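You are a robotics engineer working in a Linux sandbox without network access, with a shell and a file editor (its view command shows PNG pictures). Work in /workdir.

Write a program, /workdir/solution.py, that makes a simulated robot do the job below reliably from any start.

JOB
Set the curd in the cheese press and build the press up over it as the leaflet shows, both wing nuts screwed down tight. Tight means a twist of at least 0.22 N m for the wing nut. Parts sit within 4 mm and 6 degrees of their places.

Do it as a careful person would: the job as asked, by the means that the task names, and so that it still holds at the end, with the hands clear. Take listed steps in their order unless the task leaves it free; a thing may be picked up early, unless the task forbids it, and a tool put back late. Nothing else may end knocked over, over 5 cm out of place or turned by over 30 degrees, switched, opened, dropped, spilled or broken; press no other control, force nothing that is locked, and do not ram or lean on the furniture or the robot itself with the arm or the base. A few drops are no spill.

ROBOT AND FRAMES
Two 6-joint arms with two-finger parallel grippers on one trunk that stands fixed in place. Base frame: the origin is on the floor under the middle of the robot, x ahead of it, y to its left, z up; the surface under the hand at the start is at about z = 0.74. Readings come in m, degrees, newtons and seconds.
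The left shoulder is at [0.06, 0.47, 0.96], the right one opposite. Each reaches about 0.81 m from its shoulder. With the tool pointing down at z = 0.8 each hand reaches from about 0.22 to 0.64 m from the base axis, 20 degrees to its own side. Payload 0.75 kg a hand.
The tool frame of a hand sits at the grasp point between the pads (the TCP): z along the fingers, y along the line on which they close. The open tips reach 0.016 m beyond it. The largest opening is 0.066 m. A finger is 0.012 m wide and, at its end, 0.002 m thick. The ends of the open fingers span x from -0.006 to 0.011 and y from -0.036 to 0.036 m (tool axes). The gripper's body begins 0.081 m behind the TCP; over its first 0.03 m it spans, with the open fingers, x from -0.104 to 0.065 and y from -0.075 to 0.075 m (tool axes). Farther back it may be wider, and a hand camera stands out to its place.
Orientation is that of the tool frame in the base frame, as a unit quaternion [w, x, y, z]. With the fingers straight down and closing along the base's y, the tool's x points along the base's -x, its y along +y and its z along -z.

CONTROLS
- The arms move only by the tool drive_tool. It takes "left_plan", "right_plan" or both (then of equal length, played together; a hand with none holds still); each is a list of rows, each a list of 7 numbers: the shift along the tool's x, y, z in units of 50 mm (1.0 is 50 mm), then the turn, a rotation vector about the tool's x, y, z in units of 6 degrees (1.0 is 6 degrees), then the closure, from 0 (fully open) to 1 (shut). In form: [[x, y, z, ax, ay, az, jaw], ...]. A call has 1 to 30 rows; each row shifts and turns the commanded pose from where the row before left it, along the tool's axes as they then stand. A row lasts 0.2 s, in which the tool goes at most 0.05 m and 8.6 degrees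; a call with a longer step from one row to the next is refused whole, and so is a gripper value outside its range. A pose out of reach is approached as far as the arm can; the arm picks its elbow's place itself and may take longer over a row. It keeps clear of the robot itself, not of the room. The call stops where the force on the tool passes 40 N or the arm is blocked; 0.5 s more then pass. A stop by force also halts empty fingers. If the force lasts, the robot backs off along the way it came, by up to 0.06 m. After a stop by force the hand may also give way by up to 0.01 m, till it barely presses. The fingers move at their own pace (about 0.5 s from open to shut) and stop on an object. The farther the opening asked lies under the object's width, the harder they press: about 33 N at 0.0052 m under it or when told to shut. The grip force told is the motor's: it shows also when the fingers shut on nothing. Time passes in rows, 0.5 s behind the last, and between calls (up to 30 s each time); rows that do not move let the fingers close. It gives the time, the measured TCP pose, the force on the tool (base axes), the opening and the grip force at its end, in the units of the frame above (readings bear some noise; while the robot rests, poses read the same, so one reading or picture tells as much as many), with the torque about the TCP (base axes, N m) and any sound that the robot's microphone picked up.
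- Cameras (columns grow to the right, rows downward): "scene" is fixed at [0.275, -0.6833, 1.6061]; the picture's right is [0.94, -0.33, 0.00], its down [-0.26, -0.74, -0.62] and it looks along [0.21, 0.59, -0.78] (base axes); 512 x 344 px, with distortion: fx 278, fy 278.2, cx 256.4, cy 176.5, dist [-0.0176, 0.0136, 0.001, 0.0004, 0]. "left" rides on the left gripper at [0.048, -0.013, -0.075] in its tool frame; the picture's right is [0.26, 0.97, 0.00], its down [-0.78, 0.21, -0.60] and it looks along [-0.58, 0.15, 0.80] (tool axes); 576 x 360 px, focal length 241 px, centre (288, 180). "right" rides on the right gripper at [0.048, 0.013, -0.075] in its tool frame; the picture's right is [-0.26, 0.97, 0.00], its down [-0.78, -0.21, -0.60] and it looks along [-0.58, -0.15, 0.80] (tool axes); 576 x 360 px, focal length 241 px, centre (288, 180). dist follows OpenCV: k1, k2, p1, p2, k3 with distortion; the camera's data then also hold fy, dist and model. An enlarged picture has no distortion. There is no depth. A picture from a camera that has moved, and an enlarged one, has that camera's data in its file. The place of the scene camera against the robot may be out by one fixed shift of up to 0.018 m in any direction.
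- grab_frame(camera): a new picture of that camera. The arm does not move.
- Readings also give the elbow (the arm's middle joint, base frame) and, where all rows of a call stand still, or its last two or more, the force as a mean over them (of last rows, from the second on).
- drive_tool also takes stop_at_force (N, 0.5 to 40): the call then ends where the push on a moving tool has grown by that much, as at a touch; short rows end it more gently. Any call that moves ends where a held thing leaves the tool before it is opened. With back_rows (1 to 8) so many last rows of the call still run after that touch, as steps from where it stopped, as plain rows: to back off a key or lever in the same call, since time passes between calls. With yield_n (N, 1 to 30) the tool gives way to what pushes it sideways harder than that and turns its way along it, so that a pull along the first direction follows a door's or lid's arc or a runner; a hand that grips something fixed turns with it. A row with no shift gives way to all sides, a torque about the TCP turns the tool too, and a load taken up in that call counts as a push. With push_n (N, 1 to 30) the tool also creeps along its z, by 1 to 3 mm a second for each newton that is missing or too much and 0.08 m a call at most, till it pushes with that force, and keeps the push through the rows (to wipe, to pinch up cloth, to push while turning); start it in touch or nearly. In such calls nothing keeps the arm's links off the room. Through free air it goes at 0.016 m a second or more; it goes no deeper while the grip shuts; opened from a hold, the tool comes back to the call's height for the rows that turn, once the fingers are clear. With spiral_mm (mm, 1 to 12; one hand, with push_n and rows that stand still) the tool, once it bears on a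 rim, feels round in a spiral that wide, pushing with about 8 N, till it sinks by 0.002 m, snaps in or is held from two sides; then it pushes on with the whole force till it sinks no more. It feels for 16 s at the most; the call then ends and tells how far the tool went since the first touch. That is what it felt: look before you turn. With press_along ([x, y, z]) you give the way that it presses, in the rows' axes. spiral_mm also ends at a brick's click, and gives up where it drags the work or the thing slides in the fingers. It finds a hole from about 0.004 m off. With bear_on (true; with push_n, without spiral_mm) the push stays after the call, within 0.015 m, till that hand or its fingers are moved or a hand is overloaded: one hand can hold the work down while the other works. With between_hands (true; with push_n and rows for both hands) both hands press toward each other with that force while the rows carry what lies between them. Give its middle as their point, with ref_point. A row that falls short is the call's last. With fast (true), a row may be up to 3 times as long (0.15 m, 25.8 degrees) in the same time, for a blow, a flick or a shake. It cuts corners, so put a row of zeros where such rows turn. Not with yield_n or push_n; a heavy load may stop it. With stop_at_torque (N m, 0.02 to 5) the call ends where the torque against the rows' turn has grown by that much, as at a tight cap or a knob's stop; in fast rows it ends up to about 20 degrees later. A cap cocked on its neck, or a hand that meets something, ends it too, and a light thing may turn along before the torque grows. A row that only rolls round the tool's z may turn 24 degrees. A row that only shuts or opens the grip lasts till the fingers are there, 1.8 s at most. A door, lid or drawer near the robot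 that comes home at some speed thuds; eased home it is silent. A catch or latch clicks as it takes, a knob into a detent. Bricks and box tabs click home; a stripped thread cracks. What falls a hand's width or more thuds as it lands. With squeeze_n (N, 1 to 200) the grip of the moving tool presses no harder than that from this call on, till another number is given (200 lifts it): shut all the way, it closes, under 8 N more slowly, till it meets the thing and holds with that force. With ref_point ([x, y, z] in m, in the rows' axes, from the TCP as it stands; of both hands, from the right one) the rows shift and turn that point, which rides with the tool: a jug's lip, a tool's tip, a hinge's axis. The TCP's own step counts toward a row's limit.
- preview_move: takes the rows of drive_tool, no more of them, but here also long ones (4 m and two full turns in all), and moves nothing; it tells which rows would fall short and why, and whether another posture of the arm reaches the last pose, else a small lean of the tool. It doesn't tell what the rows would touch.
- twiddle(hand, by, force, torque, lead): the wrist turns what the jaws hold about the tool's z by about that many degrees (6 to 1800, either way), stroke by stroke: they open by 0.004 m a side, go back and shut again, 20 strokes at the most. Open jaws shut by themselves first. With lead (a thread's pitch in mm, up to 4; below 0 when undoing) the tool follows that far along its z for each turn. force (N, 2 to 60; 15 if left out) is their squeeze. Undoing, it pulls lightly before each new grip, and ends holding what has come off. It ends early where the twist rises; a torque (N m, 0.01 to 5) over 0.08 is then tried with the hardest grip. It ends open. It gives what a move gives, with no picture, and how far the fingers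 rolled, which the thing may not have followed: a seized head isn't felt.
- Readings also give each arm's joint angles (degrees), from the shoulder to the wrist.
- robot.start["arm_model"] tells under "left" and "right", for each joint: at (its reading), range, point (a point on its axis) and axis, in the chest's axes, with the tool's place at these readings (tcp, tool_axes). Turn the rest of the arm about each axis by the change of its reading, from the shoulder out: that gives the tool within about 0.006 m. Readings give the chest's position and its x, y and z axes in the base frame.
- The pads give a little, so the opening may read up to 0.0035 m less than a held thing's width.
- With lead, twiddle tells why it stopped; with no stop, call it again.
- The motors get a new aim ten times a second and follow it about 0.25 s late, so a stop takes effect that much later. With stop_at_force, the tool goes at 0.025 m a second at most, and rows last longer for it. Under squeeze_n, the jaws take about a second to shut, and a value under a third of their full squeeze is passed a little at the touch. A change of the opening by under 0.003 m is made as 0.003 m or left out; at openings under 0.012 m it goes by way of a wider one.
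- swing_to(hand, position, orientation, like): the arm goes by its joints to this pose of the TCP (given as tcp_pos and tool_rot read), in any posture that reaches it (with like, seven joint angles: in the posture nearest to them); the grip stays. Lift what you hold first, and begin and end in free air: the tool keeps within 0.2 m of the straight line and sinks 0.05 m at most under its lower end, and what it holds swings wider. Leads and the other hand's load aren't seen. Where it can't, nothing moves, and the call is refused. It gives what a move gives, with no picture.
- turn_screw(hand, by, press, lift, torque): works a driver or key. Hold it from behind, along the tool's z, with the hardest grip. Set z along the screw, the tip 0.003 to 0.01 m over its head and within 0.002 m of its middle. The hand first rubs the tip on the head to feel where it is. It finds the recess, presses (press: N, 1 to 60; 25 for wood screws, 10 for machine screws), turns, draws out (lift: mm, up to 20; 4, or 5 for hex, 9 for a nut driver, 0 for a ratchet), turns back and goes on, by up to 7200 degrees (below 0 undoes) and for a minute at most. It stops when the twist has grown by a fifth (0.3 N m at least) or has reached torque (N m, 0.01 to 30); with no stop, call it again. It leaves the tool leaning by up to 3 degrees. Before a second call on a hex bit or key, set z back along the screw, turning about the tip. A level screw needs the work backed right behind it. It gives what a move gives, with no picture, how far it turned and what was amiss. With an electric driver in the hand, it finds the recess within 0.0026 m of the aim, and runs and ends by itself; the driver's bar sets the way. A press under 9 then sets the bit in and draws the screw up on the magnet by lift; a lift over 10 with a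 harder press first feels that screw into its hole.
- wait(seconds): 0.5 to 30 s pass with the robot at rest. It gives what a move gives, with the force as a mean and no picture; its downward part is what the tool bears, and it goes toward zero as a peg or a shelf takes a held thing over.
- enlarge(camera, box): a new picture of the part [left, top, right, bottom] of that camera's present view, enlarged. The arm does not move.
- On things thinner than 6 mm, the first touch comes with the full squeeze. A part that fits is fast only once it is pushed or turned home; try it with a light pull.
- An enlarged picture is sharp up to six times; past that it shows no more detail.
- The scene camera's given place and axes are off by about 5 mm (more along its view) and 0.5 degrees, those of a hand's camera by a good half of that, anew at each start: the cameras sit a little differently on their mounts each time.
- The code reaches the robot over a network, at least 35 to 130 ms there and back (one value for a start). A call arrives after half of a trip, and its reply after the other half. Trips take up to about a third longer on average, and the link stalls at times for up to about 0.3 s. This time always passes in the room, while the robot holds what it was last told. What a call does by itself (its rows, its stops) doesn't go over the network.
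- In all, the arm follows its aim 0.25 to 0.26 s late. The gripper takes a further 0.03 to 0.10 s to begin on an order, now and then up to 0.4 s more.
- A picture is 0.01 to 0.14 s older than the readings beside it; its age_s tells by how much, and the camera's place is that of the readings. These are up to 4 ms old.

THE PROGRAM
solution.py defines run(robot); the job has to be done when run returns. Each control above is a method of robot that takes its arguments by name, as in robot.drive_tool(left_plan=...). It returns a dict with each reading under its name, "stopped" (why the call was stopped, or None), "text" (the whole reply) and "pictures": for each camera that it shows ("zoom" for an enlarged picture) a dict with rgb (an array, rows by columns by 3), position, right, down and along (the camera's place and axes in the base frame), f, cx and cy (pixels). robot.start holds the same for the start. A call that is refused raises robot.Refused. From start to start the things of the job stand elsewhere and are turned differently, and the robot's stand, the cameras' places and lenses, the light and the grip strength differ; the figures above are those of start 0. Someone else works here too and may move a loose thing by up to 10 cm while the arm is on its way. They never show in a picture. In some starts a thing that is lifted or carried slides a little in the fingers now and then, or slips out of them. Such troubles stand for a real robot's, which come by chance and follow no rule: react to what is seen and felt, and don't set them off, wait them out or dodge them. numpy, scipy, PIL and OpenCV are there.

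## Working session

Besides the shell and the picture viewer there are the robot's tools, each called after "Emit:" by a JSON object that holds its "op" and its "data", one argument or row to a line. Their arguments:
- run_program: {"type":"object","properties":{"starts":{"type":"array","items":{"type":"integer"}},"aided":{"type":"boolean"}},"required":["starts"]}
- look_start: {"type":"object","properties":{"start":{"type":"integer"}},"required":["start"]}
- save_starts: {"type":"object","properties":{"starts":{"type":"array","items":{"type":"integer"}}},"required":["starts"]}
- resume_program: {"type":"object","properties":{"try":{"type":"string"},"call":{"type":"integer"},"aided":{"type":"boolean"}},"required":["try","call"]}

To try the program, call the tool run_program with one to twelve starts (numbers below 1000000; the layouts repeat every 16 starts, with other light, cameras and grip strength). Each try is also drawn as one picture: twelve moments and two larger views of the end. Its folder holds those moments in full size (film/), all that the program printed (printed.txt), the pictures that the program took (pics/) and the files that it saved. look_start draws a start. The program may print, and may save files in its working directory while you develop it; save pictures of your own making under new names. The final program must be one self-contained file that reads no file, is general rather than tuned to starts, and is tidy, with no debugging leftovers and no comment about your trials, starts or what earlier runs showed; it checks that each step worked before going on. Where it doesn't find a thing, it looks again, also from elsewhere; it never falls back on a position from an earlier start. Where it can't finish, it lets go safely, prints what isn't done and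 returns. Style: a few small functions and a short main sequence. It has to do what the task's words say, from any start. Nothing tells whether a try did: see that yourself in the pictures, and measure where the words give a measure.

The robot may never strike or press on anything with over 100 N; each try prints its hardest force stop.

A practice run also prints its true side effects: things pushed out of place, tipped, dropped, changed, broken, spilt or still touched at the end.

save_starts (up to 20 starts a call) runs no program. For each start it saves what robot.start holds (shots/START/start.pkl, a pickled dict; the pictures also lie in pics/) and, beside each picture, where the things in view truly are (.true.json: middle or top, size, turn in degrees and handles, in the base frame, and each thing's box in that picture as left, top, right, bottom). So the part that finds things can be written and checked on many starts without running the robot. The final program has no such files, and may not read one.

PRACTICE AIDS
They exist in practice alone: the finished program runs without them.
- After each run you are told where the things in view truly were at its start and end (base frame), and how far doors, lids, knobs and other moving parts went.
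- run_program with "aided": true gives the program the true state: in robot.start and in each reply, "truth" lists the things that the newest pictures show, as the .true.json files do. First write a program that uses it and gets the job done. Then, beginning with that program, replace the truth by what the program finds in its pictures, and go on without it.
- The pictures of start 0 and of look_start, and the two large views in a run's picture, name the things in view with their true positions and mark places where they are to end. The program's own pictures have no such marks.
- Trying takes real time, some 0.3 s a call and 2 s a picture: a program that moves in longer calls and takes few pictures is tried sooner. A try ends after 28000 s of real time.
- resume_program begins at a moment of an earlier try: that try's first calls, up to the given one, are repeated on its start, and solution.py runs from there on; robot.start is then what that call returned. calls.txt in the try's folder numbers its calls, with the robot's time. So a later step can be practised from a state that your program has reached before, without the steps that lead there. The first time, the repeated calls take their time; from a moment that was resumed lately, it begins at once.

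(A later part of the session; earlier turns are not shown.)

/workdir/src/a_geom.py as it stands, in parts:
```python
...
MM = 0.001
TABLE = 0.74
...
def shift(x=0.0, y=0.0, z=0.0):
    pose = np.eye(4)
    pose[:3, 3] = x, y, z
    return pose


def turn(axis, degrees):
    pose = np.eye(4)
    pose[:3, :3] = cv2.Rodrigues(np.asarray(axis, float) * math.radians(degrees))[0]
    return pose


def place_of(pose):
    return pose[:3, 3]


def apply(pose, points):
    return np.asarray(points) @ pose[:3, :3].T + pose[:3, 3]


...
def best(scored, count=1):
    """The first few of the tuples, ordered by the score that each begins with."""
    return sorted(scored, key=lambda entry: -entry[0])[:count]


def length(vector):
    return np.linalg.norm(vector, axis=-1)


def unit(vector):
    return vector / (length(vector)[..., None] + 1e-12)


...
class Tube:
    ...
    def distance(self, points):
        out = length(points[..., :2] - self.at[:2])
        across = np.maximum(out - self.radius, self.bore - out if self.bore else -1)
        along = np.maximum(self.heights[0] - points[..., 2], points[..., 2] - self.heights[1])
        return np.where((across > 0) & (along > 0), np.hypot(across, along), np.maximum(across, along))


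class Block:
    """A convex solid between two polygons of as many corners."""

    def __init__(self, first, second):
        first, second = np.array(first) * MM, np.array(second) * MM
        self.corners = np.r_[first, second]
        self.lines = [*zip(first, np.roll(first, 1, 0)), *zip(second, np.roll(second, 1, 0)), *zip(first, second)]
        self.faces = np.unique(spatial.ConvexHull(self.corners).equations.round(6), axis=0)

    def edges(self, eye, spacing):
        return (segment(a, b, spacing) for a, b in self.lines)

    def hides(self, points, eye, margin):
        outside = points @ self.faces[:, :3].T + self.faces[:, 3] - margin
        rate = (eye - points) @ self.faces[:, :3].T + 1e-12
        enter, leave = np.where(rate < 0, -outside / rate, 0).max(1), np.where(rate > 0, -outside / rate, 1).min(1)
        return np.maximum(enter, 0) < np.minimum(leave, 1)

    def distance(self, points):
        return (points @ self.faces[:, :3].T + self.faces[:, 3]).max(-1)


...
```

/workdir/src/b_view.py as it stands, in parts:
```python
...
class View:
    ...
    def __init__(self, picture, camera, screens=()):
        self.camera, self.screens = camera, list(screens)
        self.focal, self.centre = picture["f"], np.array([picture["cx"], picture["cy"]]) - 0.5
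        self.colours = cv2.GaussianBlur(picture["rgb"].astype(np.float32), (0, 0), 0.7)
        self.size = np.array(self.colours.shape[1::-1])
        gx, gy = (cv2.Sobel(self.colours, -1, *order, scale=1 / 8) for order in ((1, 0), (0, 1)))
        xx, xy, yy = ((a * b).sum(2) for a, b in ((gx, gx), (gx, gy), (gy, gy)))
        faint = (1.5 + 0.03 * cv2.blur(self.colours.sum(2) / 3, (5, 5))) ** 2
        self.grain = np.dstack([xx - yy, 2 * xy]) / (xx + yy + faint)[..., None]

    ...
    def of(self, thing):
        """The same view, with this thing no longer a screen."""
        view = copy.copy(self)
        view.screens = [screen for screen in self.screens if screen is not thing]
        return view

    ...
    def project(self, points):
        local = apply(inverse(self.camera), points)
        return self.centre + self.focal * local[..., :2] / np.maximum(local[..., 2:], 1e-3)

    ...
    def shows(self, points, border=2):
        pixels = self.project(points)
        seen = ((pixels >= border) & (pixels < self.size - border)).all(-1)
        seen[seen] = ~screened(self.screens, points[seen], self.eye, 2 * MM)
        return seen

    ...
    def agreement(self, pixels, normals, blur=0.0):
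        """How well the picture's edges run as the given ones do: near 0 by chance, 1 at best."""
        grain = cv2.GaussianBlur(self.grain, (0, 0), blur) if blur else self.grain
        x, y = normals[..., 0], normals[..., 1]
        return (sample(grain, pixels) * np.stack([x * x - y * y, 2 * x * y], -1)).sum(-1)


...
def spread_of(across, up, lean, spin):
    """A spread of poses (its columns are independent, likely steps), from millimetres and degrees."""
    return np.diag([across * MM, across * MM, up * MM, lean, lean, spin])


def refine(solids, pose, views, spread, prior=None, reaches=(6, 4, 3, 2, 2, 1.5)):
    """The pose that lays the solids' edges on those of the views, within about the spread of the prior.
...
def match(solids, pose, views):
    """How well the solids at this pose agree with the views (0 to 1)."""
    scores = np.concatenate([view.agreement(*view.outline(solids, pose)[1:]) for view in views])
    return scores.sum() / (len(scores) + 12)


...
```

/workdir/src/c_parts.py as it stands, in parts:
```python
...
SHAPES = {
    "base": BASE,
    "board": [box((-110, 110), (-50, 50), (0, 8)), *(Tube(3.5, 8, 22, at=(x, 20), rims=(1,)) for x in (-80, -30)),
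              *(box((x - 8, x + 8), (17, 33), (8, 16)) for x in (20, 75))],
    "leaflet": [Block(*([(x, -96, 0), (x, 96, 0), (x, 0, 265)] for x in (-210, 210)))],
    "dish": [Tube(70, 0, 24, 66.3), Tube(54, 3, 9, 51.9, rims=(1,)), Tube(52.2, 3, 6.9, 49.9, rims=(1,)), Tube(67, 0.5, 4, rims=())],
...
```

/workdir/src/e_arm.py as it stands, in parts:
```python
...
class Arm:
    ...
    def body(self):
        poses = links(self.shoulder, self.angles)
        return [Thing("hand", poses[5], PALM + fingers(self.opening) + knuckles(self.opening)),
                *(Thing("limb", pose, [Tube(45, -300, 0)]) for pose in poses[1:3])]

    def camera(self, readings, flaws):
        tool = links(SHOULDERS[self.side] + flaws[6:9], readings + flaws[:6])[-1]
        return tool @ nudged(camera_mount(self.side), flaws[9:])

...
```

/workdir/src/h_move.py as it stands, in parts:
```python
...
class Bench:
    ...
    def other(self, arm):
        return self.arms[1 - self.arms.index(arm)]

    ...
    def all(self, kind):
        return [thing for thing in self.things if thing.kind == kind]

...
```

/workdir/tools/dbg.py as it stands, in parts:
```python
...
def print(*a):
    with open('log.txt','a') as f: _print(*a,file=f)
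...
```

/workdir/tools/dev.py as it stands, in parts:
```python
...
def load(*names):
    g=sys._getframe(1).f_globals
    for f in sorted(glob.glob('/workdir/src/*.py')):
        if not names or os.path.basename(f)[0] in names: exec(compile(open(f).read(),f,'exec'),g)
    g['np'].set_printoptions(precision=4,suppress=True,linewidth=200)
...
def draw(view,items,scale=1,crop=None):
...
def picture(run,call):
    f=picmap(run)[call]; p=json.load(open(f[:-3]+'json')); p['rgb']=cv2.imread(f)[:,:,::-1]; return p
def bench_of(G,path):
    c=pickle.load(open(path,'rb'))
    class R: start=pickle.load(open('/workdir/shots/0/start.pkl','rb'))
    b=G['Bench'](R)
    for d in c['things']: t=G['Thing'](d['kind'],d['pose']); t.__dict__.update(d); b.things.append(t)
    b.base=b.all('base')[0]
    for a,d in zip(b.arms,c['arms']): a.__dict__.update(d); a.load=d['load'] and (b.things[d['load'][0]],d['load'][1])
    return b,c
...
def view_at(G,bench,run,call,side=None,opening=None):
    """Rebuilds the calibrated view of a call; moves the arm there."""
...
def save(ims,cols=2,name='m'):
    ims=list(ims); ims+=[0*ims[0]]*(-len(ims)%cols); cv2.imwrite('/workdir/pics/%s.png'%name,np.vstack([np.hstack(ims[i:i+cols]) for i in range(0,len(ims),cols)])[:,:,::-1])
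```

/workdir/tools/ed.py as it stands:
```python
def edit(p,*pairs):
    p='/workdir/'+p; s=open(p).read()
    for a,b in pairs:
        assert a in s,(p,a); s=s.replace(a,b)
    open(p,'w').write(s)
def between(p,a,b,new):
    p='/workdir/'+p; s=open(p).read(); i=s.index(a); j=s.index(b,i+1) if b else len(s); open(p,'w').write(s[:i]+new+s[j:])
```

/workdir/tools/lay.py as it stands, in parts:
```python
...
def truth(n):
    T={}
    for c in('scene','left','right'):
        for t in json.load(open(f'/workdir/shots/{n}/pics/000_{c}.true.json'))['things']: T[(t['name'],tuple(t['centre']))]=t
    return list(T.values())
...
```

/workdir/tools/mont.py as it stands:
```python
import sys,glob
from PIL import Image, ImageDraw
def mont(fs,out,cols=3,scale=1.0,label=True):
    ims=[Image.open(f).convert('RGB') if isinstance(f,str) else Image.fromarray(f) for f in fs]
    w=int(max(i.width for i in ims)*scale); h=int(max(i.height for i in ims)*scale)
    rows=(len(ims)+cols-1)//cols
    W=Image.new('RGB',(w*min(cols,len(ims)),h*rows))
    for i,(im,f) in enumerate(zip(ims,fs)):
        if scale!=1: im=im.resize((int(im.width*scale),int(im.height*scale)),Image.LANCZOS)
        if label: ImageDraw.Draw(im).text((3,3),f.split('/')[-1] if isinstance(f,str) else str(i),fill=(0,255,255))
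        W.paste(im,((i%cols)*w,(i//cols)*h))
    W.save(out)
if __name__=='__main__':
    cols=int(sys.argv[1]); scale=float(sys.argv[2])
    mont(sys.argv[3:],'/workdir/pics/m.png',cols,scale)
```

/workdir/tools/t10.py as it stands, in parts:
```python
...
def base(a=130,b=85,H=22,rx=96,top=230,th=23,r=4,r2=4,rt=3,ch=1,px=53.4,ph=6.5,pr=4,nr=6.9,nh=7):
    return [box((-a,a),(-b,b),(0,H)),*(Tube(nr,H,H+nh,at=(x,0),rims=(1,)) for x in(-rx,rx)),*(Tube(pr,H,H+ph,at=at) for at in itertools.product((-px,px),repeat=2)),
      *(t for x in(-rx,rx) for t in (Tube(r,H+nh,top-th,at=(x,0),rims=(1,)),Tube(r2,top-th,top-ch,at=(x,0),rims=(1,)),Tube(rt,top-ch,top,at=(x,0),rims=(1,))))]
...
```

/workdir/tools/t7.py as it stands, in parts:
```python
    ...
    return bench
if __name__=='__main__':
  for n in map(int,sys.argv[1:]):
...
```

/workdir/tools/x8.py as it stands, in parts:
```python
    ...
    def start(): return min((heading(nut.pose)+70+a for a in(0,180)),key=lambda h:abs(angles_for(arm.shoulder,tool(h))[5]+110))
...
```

Emit:
{"op": "run_program", "data": {
  "starts": [9,13,2,8,15,14],
  "aided": true
}}

```text
start 9: the program ran to its end; ended at 425 s after 181 calls; force stops 0; side effects: none; picture: runs/033_start9/film.png
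truly, at the start (base frame, m): press base middle [0.358, -0.091, 0.857], turned -97.0 degrees; whey dish middle [0.336, 0.14, 0.752], turned -88.0 degrees; curd hoop middle [0.569, 0.177, 0.777], turned 17.0 degrees; round follower middle [0.323, 0.323, 0.756], turned -149.0 degrees; pusher block middle [0.567, 0.059, 0.762], turned -168.0 degrees; cross bar middle [0.232, -0.419, 0.749], turned -91.0 degrees; coil spring middle [0.506, -0.293, 0.76], turned 95.0 degrees; coil spring middle [0.409, -0.534, 0.76], turned 14.0 degrees; cross bar middle [0.304, -0.428, 0.749], turned -90.0 degrees; brass washer middle [0.436, -0.398, 0.757], turned -90.0 degrees; brass washer middle [0.436, -0.453, 0.757], turned -90.0 degrees; wing nut middle [0.352, -0.5, 0.748], turned -91.0 degrees; wing nut middle [0.383, -0.396, 0.756], turned 176.0 degrees; press parts board middle [0.411, -0.378, 0.751], turned -90.0 degrees; leaflet middle [0.651, -0.388, 0.873], turned -97.0 degrees
truly, at the end (base frame, m): press base middle [0.358, -0.091, 0.857], turned -97.0 degrees; whey dish middle [0.336, 0.14, 0.752], turned -88.0 degrees; curd hoop middle [0.569, 0.177, 0.777], turned 17.0 degrees; round follower middle [0.323, 0.323, 0.756], turned -149.0 degrees; pusher block middle [0.567, 0.059, 0.762], turned -168.0 degrees; cross bar middle [0.232, -0.419, 0.749], turned -91.0 degrees; coil spring middle [0.506, -0.293, 0.76], turned 95.0 degrees; coil spring middle [0.409, -0.534, 0.76], turned 14.0 degrees; cross bar middle [0.304, -0.428, 0.749], turned -90.0 degrees; brass washer middle [0.436, -0.398, 0.757], turned -90.0 degrees; brass washer middle [0.436, -0.453, 0.757], turned -90.0 degrees; wing nut middle [0.352, -0.5, 0.748], turned -91.0 degrees; wing nut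 middle [0.383, -0.396, 0.756], turned 176.0 degrees; press parts board middle [0.411, -0.378, 0.751], turned -90.0 degrees; leaflet middle [0.651, -0.388, 0.873], turned -97.0 degrees

start 13: the program ran to its end; ended at 423 s after 183 calls; force stops 0; side effects: none; picture: runs/033_start13/film.png
truly, at the start (base frame, m): press base middle [0.382, -0.022, 0.857], turned 92.0 degrees; whey dish middle [0.314, 0.249, 0.752], turned -97.0 degrees; curd hoop middle [0.643, 0.228, 0.777], turned 32.0 degrees; round follower middle [0.645, 0.44, 0.756], turned -75.0 degrees; pusher block middle [0.329, 0.476, 0.762], turned -19.0 degrees; cross bar middle [0.329, -0.331, 0.749], turned -79.0 degrees; coil spring middle [0.511, 0.032, 0.76], turned 87.0 degrees; coil spring middle [0.445, -0.331, 0.757], turned -43.0 degrees; cross bar middle [0.409, -0.3, 0.749], turned -92.0 degrees; brass washer middle [0.54, -0.305, 0.757], turned -90.0 degrees; brass washer middle [0.54, -0.36, 0.757], turned -90.0 degrees; wing nut middle [0.573, 0.04, 0.748], turned -146.0 degrees; press parts board middle [0.515, -0.285, 0.751], turned -90.0 degrees
truly, at the end (base frame, m): press base middle [0.382, -0.022, 0.857], turned 92.0 degrees; whey dish middle [0.314, 0.249, 0.752], turned -97.0 degrees; curd hoop middle [0.643, 0.228, 0.777], turned 32.0 degrees; round follower middle [0.645, 0.44, 0.756], turned -75.0 degrees; pusher block middle [0.329, 0.476, 0.762], turned -19.0 degrees; cross bar middle [0.329, -0.331, 0.749], turned -79.0 degrees; coil spring middle [0.511, 0.032, 0.76], turned 87.0 degrees; coil spring middle [0.445, -0.331, 0.757], turned -43.0 degrees; cross bar middle [0.409, -0.3, 0.749], turned -92.0 degrees; brass washer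 middle [0.54, -0.305, 0.757], turned -90.0 degrees; brass washer middle [0.54, -0.36, 0.757], turned -90.0 degrees; wing nut middle [0.573, 0.04, 0.748], turned -146.0 degrees; wing nut middle [0.485, -0.402, 0.751], turned 120.0 degrees; press parts board middle [0.515, -0.285, 0.751], turned -90.0 degrees; leaflet middle [0.724, -0.365, 0.873], turned -104.0 degrees

start 2: the program ran to its end; ended at 387 s after 171 calls; force stops 0; side effects: none; picture: runs/033_start2/film.png
truly, at the start (base frame, m): press base middle [0.456, -0.005, 0.857], turned 98.0 degrees; whey dish middle [0.314, 0.252, 0.752], turned -79.0 degrees; curd hoop middle [0.497, 0.244, 0.777], turned -53.0 degrees; round follower middle [0.486, 0.405, 0.756], turned 93.0 degrees; pusher block middle [0.367, 0.461, 0.762], turned 46.0 degrees; cross bar middle [0.306, -0.266, 0.749], turned -92.0 degrees; coil spring middle [0.224, -0.128, 0.76], turned 169.0 degrees; coil spring middle [0.572, -0.232, 0.76], turned 12.0 degrees; cross bar middle [0.257, 0.017, 0.749], turned -84.0 degrees; brass washer middle [0.451, -0.342, 0.757], turned -85.0 degrees; brass washer middle [0.456, -0.397, 0.757], turned -85.0 degrees; wing nut middle [0.546, -0.317, 0.748], turned 51.0 degrees; wing nut middle [0.366, -0.396, 0.747], turned -118.0 degrees; press parts board middle [0.424, -0.324, 0.751], turned -85.0 degrees; leaflet middle [0.723, -0.205, 0.873], turned -91.0 degrees
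truly, at the end (base frame, m): press base middle [0.456, -0.005, 0.857], turned 98.0 degrees; whey dish middle [0.314, 0.252, 0.752], turned -79.0 degrees; curd hoop middle [0.497, 0.244, 0.777], turned -53.0 degrees; round follower middle [0.486, 0.405, 0.756], turned 93.0 degrees; pusher block middle [0.367, 0.461, 0.762], turned 46.0 degrees; cross bar middle [0.306, -0.266, 0.749], turned -92.0 degrees; coil spring middle [0.224, -0.128, 0.76], turned 169.0 degrees; coil spring middle [0.572, -0.232, 0.76], turned 12.0 degrees; cross bar middle [0.257, 0.017, 0.749], turned -84.0 degrees; brass washer middle [0.451, -0.342, 0.757], turned -85.0 degrees; brass washer middle [0.456, -0.397, 0.757], turned -85.0 degrees; wing nut middle [0.546, -0.317, 0.748], turned 51.0 degrees; wing nut middle [0.366, -0.396, 0.747], turned -118.0 degrees; press parts board middle [0.424, -0.324, 0.751], turned -85.0 degrees; leaflet middle [0.723, -0.205, 0.873], turned -91.0 degrees

start 8: the program ran to its end; ended at 372 s after 171 calls; force stops 0; side effects: none; picture: runs/033_start8/film.png
truly, at the start (base frame, m): press base middle [0.435, 0.047, 0.857], turned -91.0 degrees; whey dish middle [0.397, 0.295, 0.752], turned -85.0 degrees; curd hoop middle [0.664, 0.076, 0.777], turned 11.0 degrees; round follower middle [0.663, 0.306, 0.756], turned -111.0 degrees; pusher block middle [0.377, 0.435, 0.762], turned 148.0 degrees; cross bar middle [0.265, -0.201, 0.749], turned -95.0 degrees; coil spring middle [0.3, 0.123, 0.76], turned -129.0 degrees; coil spring middle [0.605, -0.173, 0.76], turned -10.0 degrees; cross bar middle [0.404, -0.251, 0.749], turned -96.0 degrees; brass washer middle [0.535, -0.282, 0.757], turned -86.0 degrees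; brass washer middle [0.539, -0.337, 0.757], turned -86.0 degrees; wing nut middle [0.613, -0.101, 0.748], turned 23.0 degrees; wing nut middle [0.482, -0.274, 0.756], turned -90.0 degrees; press parts board middle [0.509, -0.264, 0.751], turned -86.0 degrees
truly, at the end (base frame, m): press base middle [0.435, 0.047, 0.857], turned -91.0 degrees; whey dish middle [0.397, 0.295, 0.752], turned -85.0 degrees; curd hoop middle [0.664, 0.076, 0.777], turned 11.0 degrees; round follower middle [0.663, 0.306, 0.756], turned -111.0 degrees; pusher block middle [0.377, 0.435, 0.762], turned 148.0 degrees; cross bar middle [0.265, -0.201, 0.749], turned -95.0 degrees; coil spring middle [0.3, 0.123, 0.76], turned -129.0 degrees; coil spring middle [0.605, -0.173, 0.76], turned -10.0 degrees; cross bar middle [0.404, -0.251, 0.749], turned -96.0 degrees; brass washer middle [0.535, -0.282, 0.757], turned -86.0 degrees; brass washer middle [0.539, -0.337, 0.757], turned -86.0 degrees; wing nut middle [0.613, -0.101, 0.748], turned 23.0 degrees; wing nut middle [0.482, -0.274, 0.756], turned -90.0 degrees; press parts board middle [0.509, -0.264, 0.751], turned -86.0 degrees; leaflet middle [0.78, -0.222, 0.873], turned -88.0 degrees

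start 15: the program ran to its end; ended at 639 s after 258 calls; force stops 0; side effects: none; picture: runs/033_start15/film.png
truly, at the start (base frame, m): press base middle [0.473, -0.001, 0.857], turned -94.0 degrees; whey dish middle [0.372, 0.24, 0.752], turned -81.0 degrees; curd hoop middle [0.688, 0.126, 0.777], turned -81.0 degrees; round follower middle [0.638, 0.302, 0.756], turned 177.0 degrees; pusher block middle [0.536, 0.501, 0.762], turned 128.0 degrees; cross bar middle [0.298, -0.19, 0.749], turned 81.0 degrees; coil spring middle [0.305, -0.008, 0.76], turned -39.0 degrees; coil spring middle [0.6, -0.041, 0.76], turned -48.0 degrees; cross bar middle [0.399, -0.312, 0.749], turned -83.0 degrees; brass washer middle [0.545, -0.308, 0.757], turned -81.0 degrees; brass washer middle [0.554, -0.363, 0.757], turned -81.0 degrees; wing nut middle [0.549, -0.414, 0.748], turned -59.0 degrees; wing nut middle [0.476, -0.315, 0.756], turned -105.0 degrees; press parts board middle [0.517, -0.292, 0.751], turned -81.0 degrees; leaflet middle [0.757, -0.24, 0.873], turned -84.0 degrees
truly, at the end (base frame, m): press base middle [0.473, -0.001, 0.857], turned -94.0 degrees; whey dish middle [0.372, 0.24, 0.752], turned -81.0 degrees; curd hoop middle [0.688, 0.126, 0.777], turned -81.0 degrees; round follower middle [0.638, 0.302, 0.756], turned 177.0 degrees; pusher block middle [0.536, 0.501, 0.762], turned 128.0 degrees; cross bar middle [0.298, -0.19, 0.749], turned 81.0 degrees; coil spring middle [0.305, -0.008, 0.76], turned -39.0 degrees; coil spring middle [0.6, -0.041, 0.76], turned -48.0 degrees; cross bar middle [0.399, -0.312, 0.749], turned -83.0 degrees; brass washer middle [0.545, -0.308, 0.757], turned -81.0 degrees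; brass washer middle [0.554, -0.363, 0.757], turned -81.0 degrees; wing nut middle [0.549, -0.414, 0.748], turned -59.0 degrees; wing nut middle [0.476, -0.315, 0.756], turned -105.0 degrees; leaflet middle [0.757, -0.24, 0.873], turned -84.0 degrees; press parts board middle [0.517, -0.292, 0.751], turned -81.0 degrees

start 14: the program ran to its end; ended at 349 s after 166 calls; force stops 0; side effects: none; picture: runs/033_start14/film.png
truly, at the start (base frame, m): press base middle [0.461, 0.036, 0.857], turned -18.0 degrees; whey dish middle [0.301, 0.331, 0.752], turned -85.0 degrees; curd hoop middle [0.528, 0.254, 0.777], turned -78.0 degrees; round follower middle [0.555, 0.509, 0.756], turned -15.0 degrees; pusher block middle [0.27, 0.514, 0.762], turned -178.0 degrees; cross bar middle [0.268, -0.269, 0.749], turned 77.0 degrees; coil spring middle [0.263, 0.105, 0.76], turned 65.0 degrees; coil spring middle [0.262, -0.014, 0.76], turned 138.0 degrees; cross bar middle [0.36, -0.24, 0.749], turned -90.0 degrees; brass washer middle [0.49, -0.255, 0.757], turned -90.0 degrees; brass washer middle [0.49, -0.31, 0.757], turned -90.0 degrees; wing nut middle [0.409, -0.242, 0.748], turned 49.0 degrees; wing nut middle [0.549, -0.157, 0.748], turned 179.0 degrees; press parts board middle [0.465, -0.235, 0.751], turned -90.0 degrees; leaflet middle [0.743, -0.216, 0.873], turned -91.0 degrees
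truly, at the end (base frame, m): press base middle [0.461, 0.036, 0.857], turned -18.0 degrees; whey dish middle [0.301, 0.331, 0.752], turned -85.0 degrees; curd hoop middle [0.528, 0.254, 0.777], turned -78.0 degrees; round follower middle [0.555, 0.509, 0.756], turned -15.0 degrees; pusher block middle [0.27, 0.514, 0.762], turned -178.0 degrees; cross bar middle [0.268, -0.269, 0.749], turned 77.0 degrees; coil spring middle [0.263, 0.105, 0.76], turned 65.0 degrees; coil spring middle [0.262, -0.014, 0.76], turned 138.0 degrees; cross bar middle [0.36, -0.24, 0.749], turned -90.0 degrees; brass washer middle [0.49, -0.255, 0.757], turned -90.0 degrees; brass washer middle [0.49, -0.31, 0.757], turned -90.0 degrees; wing nut middle [0.409, -0.242, 0.748], turned 49.0 degrees; wing nut middle [0.549, -0.157, 0.748], turned 179.0 degrees; press parts board middle [0.465, -0.235, 0.751], turned -90.0 degrees; leaflet middle [0.743, -0.216, 0.873], turned -91.0 degrees
```

```bash
cd /workdir; for s in 9 13 2 8 15 14; do echo == $s; grep -E "leaflet|tall|TROUBLE|picked base|calibrated|END" runs/033_start$s/log.txt | cut -c1-120; done
```

```text
== 9
  o0 leaflet 0.39 [ 0.68 -0.4   0.74] -96
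  o0 picked base ['0.25(370,-94,-0)', '0.20(436,-386,-0)', '0.17(540,163,-0)', '0.16(520,176,0)', '0.15(660,226,-0)']
  o0 leaflet 0.22 [0.75 0.01 0.74] -98
  o0 picked base ['0.48(362,-66,-0)', '0.37(365,-78,0)', '0.30(340,-340,0)', '0.25(394,-88,0)', '0.24(564,2,-0)']
tall [('base', '[362. -66.   0.] tilt 0 yaw 82'), ('leaflet', '[ 659. -400.    0.] tilt 0 yaw -96')] call 9
calibrated left 13 [360. -95.   0.] tilt 0 yaw 83 [ 0.    0.07 -0.71 -1.55 -0.71 -2.58] call 48
calibrated right 13 [362. -93.   0.] tilt 0 yaw 83 [ 0.36  0.24 -0.43 -1.74 -0.21 -3.18] call 80
  o0 leaflet 0.34 [ 0.66 -0.39  0.74] -98
leaflet [ 656. -392.    0.] tilt 0 yaw -98 [([0.651, -0.388, 0.873], -97.0)] call 88
END [181] t 389
== 13
  o0 leaflet 0.27 [ 0.74 -0.41  0.74] -106
  o0 picked base ['0.50(374,-31,1)', '0.28(343,-36,0)', '0.26(323,-12,0)', '0.25(343,-13,0)', '0.18(368,37,-0)']
  o0 leaflet 0.32 [ 0.72 -0.35  0.74] -102
  o0 picked base ['0.35(384,-3,-0)', '0.20(469,-251,-0)', '0.17(317,-395,0)', '0.17(559,-12,0)', '0.15(332,-440,0)']
  o0 leaflet 0.29 [ 0.74 -0.41  0.74] -106
  o0 picked base ['0.46(373,-26,1)', '0.27(323,-12,0)', '0.17(369,38,-0)', '0.17(493,234,-0)', '0.15(367,59,0)']
  o0 leaflet 0.20 [ 0.78 -0.21  0.74] -98
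  o0 picked base ['0.50(406,-74,-0)', '0.17(394,230,0)', '0.16(464,-125,0)', '0.16(439,-291,-0)', '0.16(736,181,-0)']
  o0 leaflet 0.29 [ 0.74 -0.41  0.74] -106
  o0 picked base ['0.47(374,-30,0)', '0.25(323,-15,0)', '0.19(367,58,0)', '0.19(376,40,0)', '0.14(342,236,-0)']
  o0 leaflet 0.30 [ 0.71 -0.34  0.74] -102
  o0 picked base ['0.35(381,8,0)', '0.16(361,-239,0)', '0.16(567,-17,0)', '0.15(287,-91,0)', '0.14(345,-184,0)']
tall [('base', '[374. -31.   0.] tilt 0 yaw 92'), ('leaflet', '[ 691. -352.    0.] tilt 0 yaw -102')] call 18
calibrated left 13 [378. -27.   0.] tilt 0 yaw 91 [ 0.   -0.38  0.6  -1.79 -1.39 -2.82] call 48
calibrated right 13 [385. -19.   0.] tilt 0 yaw 92 [-1.27 -0.42  0.08  4.88 -1.2  -3.29] call 79
  o0 leaflet 0.27 [ 0.73 -0.36  0.74] -102
leaflet [ 728. -360.    0.] tilt 0 yaw -102 [([0.724, -0.365, 0.873], -104.0)] call 87
END [183] t 396
== 2
  o0 leaflet 0.43 [ 0.72 -0.21  0.74] -92
  o0 picked base ['0.15(701,147,-0)', '0.15(322,492,-0)', '0.14(511,-277,0)', '0.13(501,-370,0)', '0.12(408,441,0)']
  o0 leaflet 0.24 [ 0.74 -0.21  0.74] -90
  o0 picked base ['0.59(479,1,-1)', '0.24(334,-443,0)', '0.21(478,61,0)', '0.20(392,-452,0)', '0.17(349,-400,0)']
tall [('base', '[479.   1.   0.] tilt 0 yaw 97'), ('leaflet', '[ 699. -208.    0.] tilt 0 yaw -92')] call 8
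calibrated left 13 [447. -15.   0.] tilt 0 yaw 97 [-0.   -0.21 -0.38 -3.11  0.92 -2.05] call 38
calibrated right 13 [458.  -3.   0.] tilt 0 yaw 99 [ 0.55 -0.12  0.1   0.01 -1.88 -3.03] call 69
  o0 leaflet 0.27 [ 0.78 -0.2   0.74] -90
leaflet [ 784. -200.    0.] tilt 0 yaw -90 [([0.723, -0.205, 0.873], -91.0)] call 78
END [171] t 361
== 8
  o0 leaflet 0.45 [ 0.8  -0.22  0.74] -88
  o0 picked base ['0.66(433,53,-0)', '0.45(431,21,0)', '0.30(471,-245,-0)', '0.20(415,-183,-0)', '0.13(527,-240,0)']
tall [('base', '[433.  53.   0.] tilt 0 yaw 89'), ('leaflet', '[ 779. -224.    0.] tilt 0 yaw -88')] call 6
calibrated left 13 [435.  47.   0.] tilt 0 yaw 89 [ 0.    0.09 -0.01  0.14 -0.12 -1.31] call 36
calibrated right 13 [433.  47.   0.] tilt 0 yaw 89 [-0.99 -0.27  0.38  2.7   0.47  4.68] call 68
  o0 leaflet 0.27 [ 0.85 -0.22  0.74] -86
leaflet [ 848. -216.    0.] tilt 0 yaw -86 [([0.78, -0.222, 0.873], -88.0)] call 77
END [171] t 337
== 15
  o0 leaflet 0.36 [ 0.76 -0.23  0.74] -84
  o0 picked base ['0.19(469,-256,-0)', '0.18(742,133,0)', '0.17(689,268,-0)', '0.16(724,197,-0)', '0.16(663,183,0)']
  o0 leaflet 0.31 [ 0.73 -0.25  0.74] -88
  o0 picked base ['0.64(469,-0,-1)', '0.64(469,0,-0)', '0.21(434,48,-0)', '0.19(302,-441,0)', '0.19(343,-488,-0)']
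tall [('base', '[469.  -0.   0.] tilt 0 yaw 82'), ('leaflet', '[ 739. -232.    0.] tilt 0 yaw -84')] call 8
calibrated left 13 [478.   3.   0.] tilt 0 yaw 87 [ 0.    0.02  0.07  1.35 -0.88 -4.98] call 40
calibrated right 13 [472.  -3.   0.] tilt 0 yaw 86 [ 0.26 -0.11  0.22 -1.74  0.48 -0.59] call 75
  o0 leaflet 0.24 [ 0.76 -0.24  0.74] -86
TROUBLE the leaflet is not where it seemed call 84 in ['take_stock', 'persist', 'get_bearings', 'measure_leaflet']
leaflet [ 739. -232.    0.] tilt 0 yaw -84 [([0.757, -0.24, 0.873], -84.0)] call 84
  o0 leaflet 0.36 [ 0.76 -0.23  0.74] -84
  o0 picked base ['0.20(742,133,0)', '0.19(698,94,0)', '0.16(475,-334,-0)', '0.15(467,-264,0)', '0.15(563,250,-0)']
  o0 leaflet 0.14 [ 0.68 -0.13  0.74] -94
  o0 picked base ['0.20(419,-143,0)', '0.18(401,-211,0)', '0.16(438,-237,-0)', '0.15(526,-516,-0)', '0.14(389,-106,-0)']
  o0 leaflet 0.23 [ 0.76 -0.22  0.74] -88
  o0 picked base ['0.38(468,-0,-0)', '0.18(531,-253,-0)', '0.16(750,127,-0)', '0.15(744,83,0)', '0.14(469,-263,0)']
tall [('base', '[468.  -0.   0.] tilt 0 yaw 86'), ('leaflet', '[ 739. -232.    0.] tilt 0 yaw -84')] call 92
calibrated left 13 [479.   3.   0.] tilt 0 yaw 87 [-0.   -0.01  0.11  1.36 -0.92 -4.93] call 121
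calibrated right 13 [472.  -4.   0.] tilt 0 yaw 86 [ 0.17 -0.13  0.32 -1.69  0.46 -0.68] call 153
  o0 leaflet 0.27 [ 0.77 -0.24  0.74] -84
leaflet [ 772. -244.    0.] tilt 0 yaw -84 [([0.757, -0.24, 0.873], -84.0)] call 163
END [258] t 575
== 14
  o0 leaflet 0.40 [ 0.76 -0.22  0.74] -86
  o0 picked base ['0.56(458,34,0)', '0.31(426,-205,0)', '0.29(332,97,0)', '0.28(426,-175,0)', '0.26(467,-219,-0)']
tall [('base', '[458.  34.   0.] tilt 0 yaw 162'), ('leaflet', '[ 731. -216.    0.] tilt 0 yaw -86')] call 6
calibrated left 13 [457.  37.   0.] tilt 0 yaw 162 [ 0.    0.21 -0.19  0.85  2.02  0.64] call 35
calibrated right 13 [455.  34.   0.] tilt 0 yaw 162 [ 1.17  0.36  0.01 -4.43  1.63 -2.97] call 65
  o0 leaflet 0.30 [ 0.79 -0.22  0.74] -90
leaflet [ 788. -224.    0.] tilt 0 yaw -90 [([0.743, -0.216, 0.873], -91.0)] call 73
END [166] t 334
```

```bash
cd /workdir; cat >> tools/dev.py <<'E'
def looks(run):
    out=[]
    with open(f'/workdir/runs/{run}/looks.pkl','rb') as f:
        try:
            while 1: out.append(pickle.load(f))
        except EOFError: return out
@functools.cache
def _start(): return pickle.load(open('/workdir/shots/0/start.pkl','rb'))
def bench_at(G,L):
    class R: start=_start()
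    b=G['Bench'](R)
    for d in L['things']: t=G['Thing'](d['kind'],d['pose']); t.__dict__.update(d); b.things.append(t)
    b.base=(b.all('base') or [None])[0]
    for a,d in zip(b.arms,L['arms']): a.__dict__.update(d); a.load=d['load'] and (b.things[d['load'][0]],d['load'][1])
    return b
def view_of(G,run,L,b=None):
    """The view of a logged look; with b, its screens are b's things."""
    own=bench_at(G,L); arm=[a for a in own.arms if a.side==L['side']][0]
    v=G['View'](picture(run,L['call']),arm.camera(arm.readings,arm.flaws))
    v.screens=[G['Thing']('hand',arm.pose,G['fingers'](arm.opening)+G['knuckles'](arm.opening)),G['STAND'],*(b or own).things,*own.other(arm).body()]
    return v
E
cat > /tmp/a.py <<'E'
import sys,re; sys.path.insert(0,'/workdir/tools')
from dev import *
load(); ims=[]
for s in (8,2,14):
    run=f'033_start{s}'; Ls=[L for L in looks(run) if 'measure_leaflet' in L['by']]; T=pickle.load(open(f'runs/{run}/truth.pkl','rb'))
    t=[t for t in T if t['name']=='leaflet'][0]; P=shift(*t['centre'][:2],TABLE)@turn(Z,t['yaw'])
    for L in Ls[:3]:
        v=view_of(globals(),run,L); v.screens=v.screens[:1]; ims.append(cv2.resize(draw(v,[(SHAPES['leaflet'],P)]),None,fx=.75,fy=.75,interpolation=cv2.INTER_AREA))
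save(ims,3)
E
OMP_NUM_THREADS=1 python3 /tmp/a.py
```

```text
(no output)
```

View /workdir/pics/m.png

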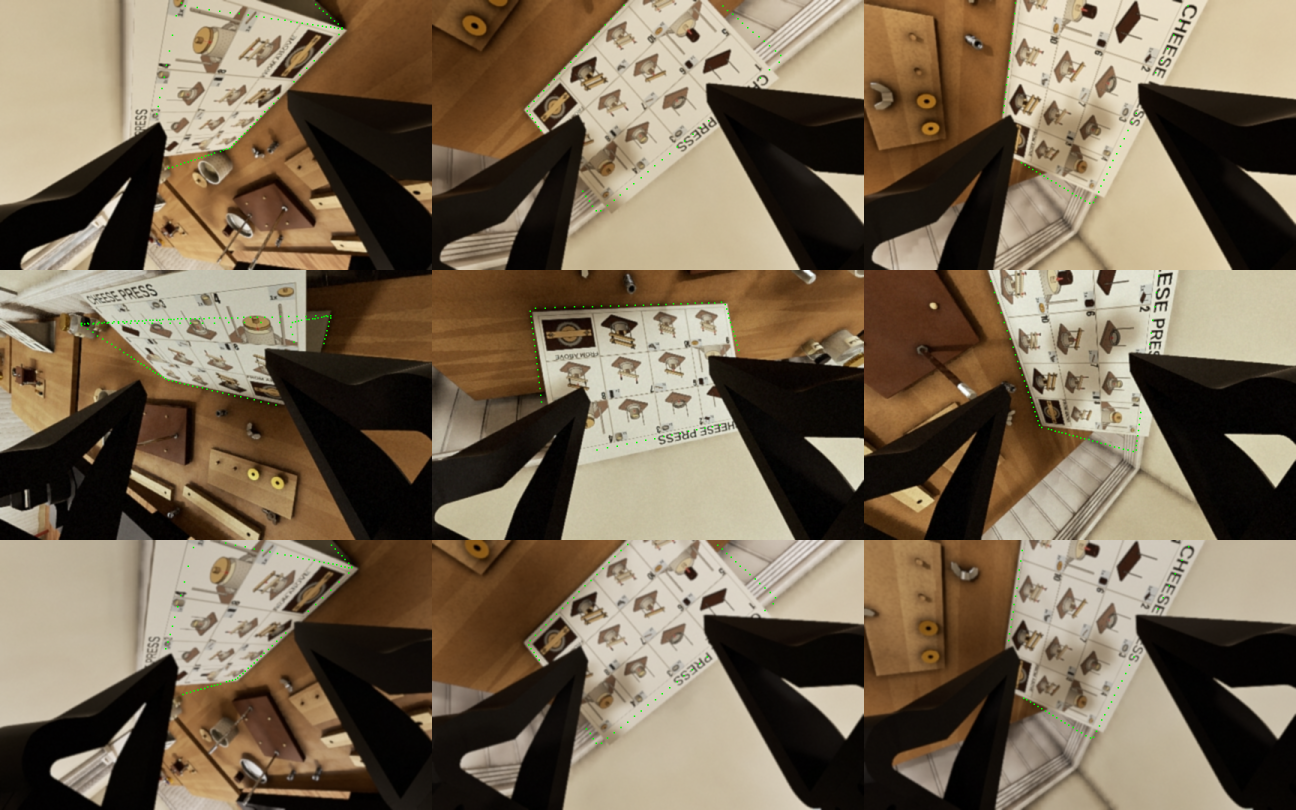

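```bash
cd /workdir; cat > /tmp/a.py <<'E'
import sys,re; sys.path.insert(0,'/workdir/tools')
from dev import *
load(); D=[]
for s in (8,2,14,9,13,15):
    run=f'033_start{s}'; Ls=[L for L in looks(run) if 'measure_leaflet' in L['by']]; T=pickle.load(open(f'runs/{run}/truth.pkl','rb'))
    t=[t for t in T if t['name']=='leaflet'][0]; bt=[t for t in T if t['name']=='press base'][0]; b=bench_at(globals(),Ls[-1]); d=(place_of(b.base.pose)-bt['centre'])*[1,1,0]
    P=shift(*d)@shift(*t['centre'][:2],TABLE)@turn(Z,t['yaw']); vs=[view_of(globals(),run,L) for L in Ls[-4:]]
    for v in vs: v.screens=v.screens[:1]
    D.append((P,vs))
def sc(a,b_):
    pts=np.linspace(a,b_,40)*MM; o=[]
    for P,vs in D:
        for v in vs:
            w=apply(P,pts); px=v.project(w); n=unit(px[-1]-px[0])[::-1]*[1,-1]; m=v.shows(w); o+=list(v.agreement(px,np.tile(n,(40,1)),1.0)[m])
    return np.mean(o)
for y in range(-20,60,6): print(y,[round(sc((-200,y,z),(200,y,z)),2) for z in range(250,290,5)],'side',round((sc((210,-96,0),(210,y,265))+sc((-210,-96,0),(-210,y,265)))/2,2))
print([(y,round(sc((-200,y,0),(200,y,0)),2)) for y in range(-104,-86,2)])
E
OMP_NUM_THREADS=1 python3 /tmp/a.py | sed 's/np.float64//g;s/np.float32//g;s/[()]//g'
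```

```text
-20 [0.09, 0.02, 0.05, 0.24, 0.19, 0.07, 0.05, 0.14] side 0.15
-14 [0.03, 0.0, 0.14, 0.26, 0.1, 0.05, 0.06, 0.22] side 0.15
-8 [-0.02, 0.02, 0.24, 0.18, 0.07, 0.04, 0.08, 0.31] side 0.16
-2 [-0.05, 0.12, 0.26, 0.1, 0.03, 0.01, 0.18, 0.4] side 0.17
4 [0.0, 0.23, 0.19, 0.03, 0.0, 0.07, 0.3, 0.37] side 0.18
10 [0.13, 0.26, 0.1, 0.02, 0.03, 0.15, 0.41, 0.24] side 0.2
16 [0.23, 0.21, 0.05, 0.04, 0.03, 0.24, 0.44, 0.2] side 0.23
22 [0.28, 0.14, 0.02, -0.0, 0.1, 0.36, 0.37, 0.18] side 0.25
28 [0.26, 0.04, 0.01, -0.0, 0.21, 0.46, 0.23, 0.21] side 0.27
34 [0.15, 0.02, -0.02, 0.03, 0.29, 0.46, 0.22, 0.21] side 0.3
40 [0.02, -0.02, -0.05, 0.14, 0.45, 0.37, 0.23, 0.21] side 0.36
46 [-0.02, -0.04, 0.01, 0.28, 0.57, 0.27, 0.27, 0.2] side 0.45
52 [-0.01, -0.03, 0.15, 0.47, 0.52, 0.27, 0.21, 0.17] side 0.52
58 [-0.02, 0.06, 0.34, 0.62, 0.34, 0.24, 0.19, 0.14] side 0.49
[-104, 0.52, -102, 0.63, -100, 0.72, -98, 0.8, -96, 0.85, -94, 0.84, -92, 0.76, -90, 0.66, -88, 0.56]
```

```bash
cd /workdir; cat > /tmp/e.py <<'E'
import sys; sys.path.insert(0,'/workdir/tools')
from ed import *
edit('src/a_geom.py',('''class Block:
''','''class Coil(Tube):
    """A wire that is wound round an upright axis."""

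    def __init__(self, radius, height, wire, turns):
        super().__init__(radius, 0, height, radius - 2 * wire)
        angles = np.linspace(0, 2 * np.pi * turns, int(24 * abs(turns)))
        self.path = np.c_[(radius - wire) * np.c_[np.cos(angles), np.sin(angles)], np.linspace(wire, height - wire, len(angles))] * MM
        self.wire, self.ways = wire * MM, unit(np.gradient(self.path, axis=0))

    def edges(self, eye, spacing):
        return ((self.path + side * self.wire * unit(np.cross(self.ways, eye - self.path)), self.ways) for side in (-1, 1))

    def hides(self, points, eye, margin):
        rays = unit(eye - points)
        ahead = np.maximum(rays @ self.path.T - (rays * points).sum(1)[:, None], 0)
        return (spatial.distance.cdist(points, self.path, "sqeuclidean") - ahead ** 2).min(1) < (0.9 * self.wire + margin) ** 2


class Block:
'''))
E
python3 /tmp/e.py
cat > /tmp/b.py <<'E'
import sys,re; sys.path.insert(0,'/workdir/tools')
from dev import *
load(); D=[]
for run,ck in (('031_start14','ck0574_mouth5'),('031_start14','ck0617_mouth6'),('031_start3','ck0402_mouth5')):
    b,c=bench_of(globals(),f'runs/{run}/{ck}.pkl'); arm=[a for a in b.arms if a.load][0]; t=arm.load[0]
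    v,_=view_at(globals(),b,run,c['call'],arm.side,arm.opening); D.append((t.pose,v.of(t)))
def fit(solids,P,v):
    sp=spread_of(1,1.5,2,20); st=[]
    for a in range(0,360,45):
        for z in (-4,-2,0,2,4): 
            Q=shift(0,0,z*MM)@P@turn(Z,a); st.append((match(solids,Q,[v]),Q))
    return best([(match(solids,Q,[v]),Q) for _,Q in best(st,6) for Q in [refine(solids,Q,[v],sp,None,(5,4,3,2,2))[0]]])[0]
for turns in (-9,-8,-7,7,7.5,8,8.5,9):
    t0=time.time(); r=[fit([Coil(9,40,1.8,turns)],P,v) for P,v in D]; print(turns,[round(float(s),2) for s,_ in r],'%.1f'%(time.time()-t0),flush=True)
E
OMP_NUM_THREADS=1 python3 /tmp/b.py
```

```text
-9 [0.49, 0.55, 0.48] 1.1
-8 [0.47, 0.59, 0.49] 1.0
-7 [0.46, 0.56, 0.5] 1.0
7 [0.48, 0.58, 0.52] 1.0
7.5 [0.49, 0.6, 0.52] 1.0
8 [0.5, 0.58, 0.53] 1.0
8.5 [0.48, 0.61, 0.5] 1.0
9 [0.47, 0.6, 0.51] 1.1
```

```bash
cd /workdir; sed -i 's/\[(x, -96, 0), (x, 96, 0), (x, 0, 265)\]/[(x, -96, 0), (x, 96, 0), (x, 56, 265)]/' src/c_parts.py; cat >> /tmp/b.py <<'E'
ims=[]
for P,v in D:
    c=v.project(apply(P,[0,0,.02])).astype(int); cr=lambda im:im[max(3*(c[1]-100),0):,3*(c[0]-70):][:600,:420]
    ims.append(cr(draw(v,[],3)))
    for turns in (8,-8): S=[Coil(9,40,1.8,turns)]; ims.append(cr(draw(v,[(S,fit(S,P,v)[1])],3)))
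save(ims[:6],3)
E
sed -i 's/for turns in (-9,.*/for turns in ():/' /tmp/b.py; OMP_NUM_THREADS=1 python3 /tmp/b.py
```

```text
(no output)
```

View /workdir/pics/m.png

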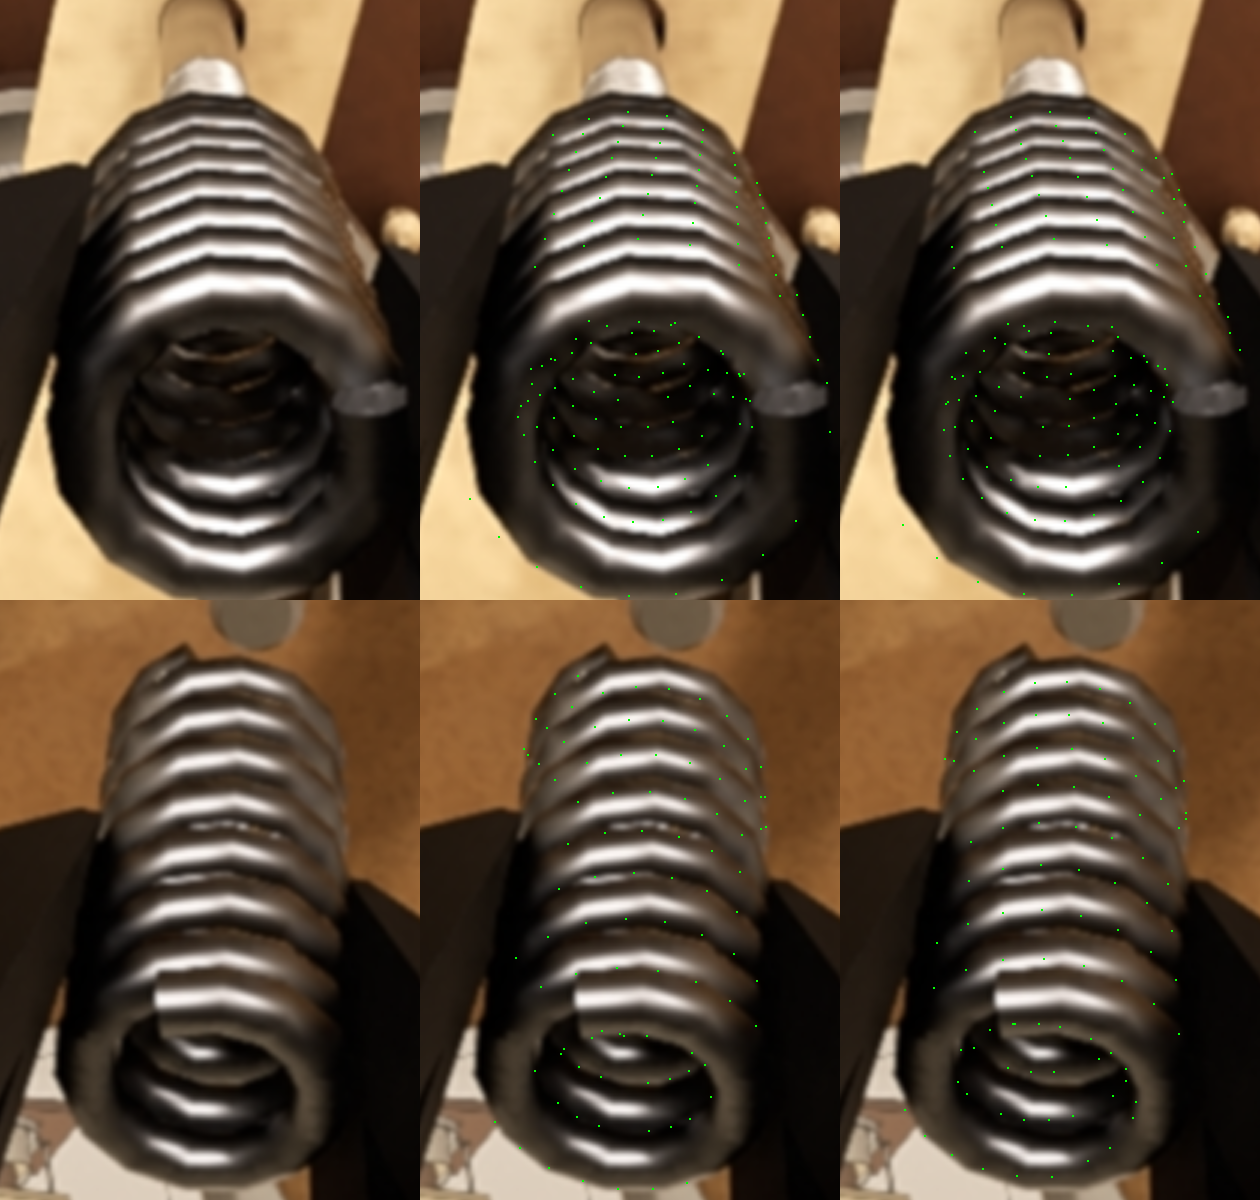

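```bash
cd /workdir; cat > /tmp/b.py <<'E'
import sys,re; sys.path.insert(0,'/workdir/tools')
from dev import *
load(); D=[]
for f in sorted(glob.glob('runs/031_start*/ck*mouth[56].pkl')+glob.glob('runs/030_start*/ck*mouth[56].pkl')+glob.glob('runs/029_start*/ck*mouth[56].pkl')):
    run=f.split('/')[1]
    try:
        b,c=bench_of(globals(),f); arm=[a for a in b.arms if a.load][0]; t=arm.load[0]
        v,_=view_at(globals(),b,run,c['call'],arm.side,arm.opening); D.append((t.pose,v.of(t),arm.pose))
    except Exception as e: print(f,e)
class Coil2(Tube):
    def __init__(self, radius, height, wire, turns, hole=True):
        super().__init__(radius, 0, height, radius - 2 * wire)
        angles = np.linspace(0, 2 * np.pi * turns, int(48 * abs(turns)))
        self.path = np.c_[(radius - wire) * np.c_[np.cos(angles), np.sin(angles)], np.linspace(wire, height - wire, len(angles))] * MM
        self.wire, self.ways = wire * MM, unit(np.gradient(self.path, axis=0)); self.hole=hole
    def edges(self, eye, spacing):
        for side in (-1, 1):
            points=self.path + side * self.wire * unit(np.cross(self.ways, eye - self.path)); rays=unit(eye-points)
            ahead = rays @ self.path.T - (rays * points).sum(1)[:, None]
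            near=spatial.distance.cdist(points, self.path, "sqeuclidean") - ahead ** 2 < (0.85*self.wire)**2
            front=(near&(ahead>0)).any(1); keep=~near.any(1)
            if self.hole: keep|=~front&(np.arange(len(points))>len(points)-48)&(length(points[:,:2])<length(self.path[0,:2]))
            yield points[keep],self.ways[keep]
    def hides(self,points,eye,margin): return np.zeros(len(points),bool)
def fit(solids,P,v):
    sp=spread_of(1,2,2,15); st=[]
    for a in range(0,360,45):
        for z in (-6,-4,-2,0,2,4,6): 
            Q=shift(0,0,z*MM)@P@turn(Z,a); st.append((match(solids,Q,[v]),Q))
    return best([(match(solids,Q,[v]),Q) for _,Q in best(st,12) for Q in [refine(solids,Q,[v],sp,None,(6,4,3,2,2))[0]]])[0]
if __name__=='__main__':
  print(len(D))
  for par in ((9,40,1.8,8),(9,40,1.8,-8),(9,40,1.8,7),(8.8,40,1.8,8),(8.8,40,1.6,8),(8.8,40,2,8),(8.6,40,1.8,8),(8.8,42,1.8,8),(8.8,38,1.8,8),(8.8,40,1.8,8,False)):
    t0=time.time(); r=[fit([Coil2(*par)],P,v) for P,v,_ in D]; print(par,'%.3f'%np.mean([s for s,_ in r]),np.array([(Q-P)[2,3]*1e3 for (s,Q),(P,_,_) in zip(r,D)]).round(1),'%.1f'%(time.time()-t0),flush=True)
E
OMP_NUM_THREADS=1 python3 /tmp/b.py
```

```text
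13
(9, 40, 1.8, 8) 0.577 [ 2.3  0.5 -0.1 -0.1  1.8  0.5  2.5  1.7  1.5  1.9  2.4 -0.4  1.1] 8.1
(9, 40, 1.8, -8) 0.546 [ 2.3  2.2  2.2 -0.1  1.9  1.9  1.8 -0.3  1.5  2.   1.8 -0.   2. ] 8.1
(9, 40, 1.8, 7) 0.586 [ 3.4  2.7 -0.   1.9  4.4  0.7  1.9  2.3  1.8  2.6  1.7 -0.2  1.3] 8.6
(8.8, 40, 1.8, 8) 0.568 [ 2.2  0.9 -1.2  0.4  2.7  0.4  1.2  1.7  2.4  2.5  1.  -2.2  2.2] 8.0
(8.8, 40, 1.6, 8) 0.575 [ 2.1  0.  -0.4  0.2  1.2  1.4  4.3  1.7  1.8  4.2  1.9 -0.4  2.6] 8.4
(8.8, 40, 2, 8) 0.549 [ 1.9 -0.2  0.1 -0.   3.1  2.  -1.8  6.2  0.2  1.9  2.1 -1.8  4.3] 8.3
(8.6, 40, 1.8, 8) 0.559 [ 4.8  0.7 -0.1  0.5  2.4  1.7 -2.   1.9  0.1  1.5  2.5  1.6  4.1] 8.3
(8.8, 42, 1.8, 8) 0.557 [ 0.3  0.8 -2.  -1.5  2.7 -1.4  0.3  0.1 -0.1 -1.9  0.1 -0.2  1.5] 8.7
(8.8, 38, 1.8, 8) 0.582 [ 5.7  4.4  1.8  2.   4.3  2.5  4.4  1.9  4.   4.2  3.  -1.9  5.1] 8.9
(8.8, 40, 1.8, 8, False) 0.591 [ 0.2  0.3 -0.2 -0.3  0.2  2.3  0.4  1.9 -0.1  0.  -0.  -2.2  1.4] 7.9
```

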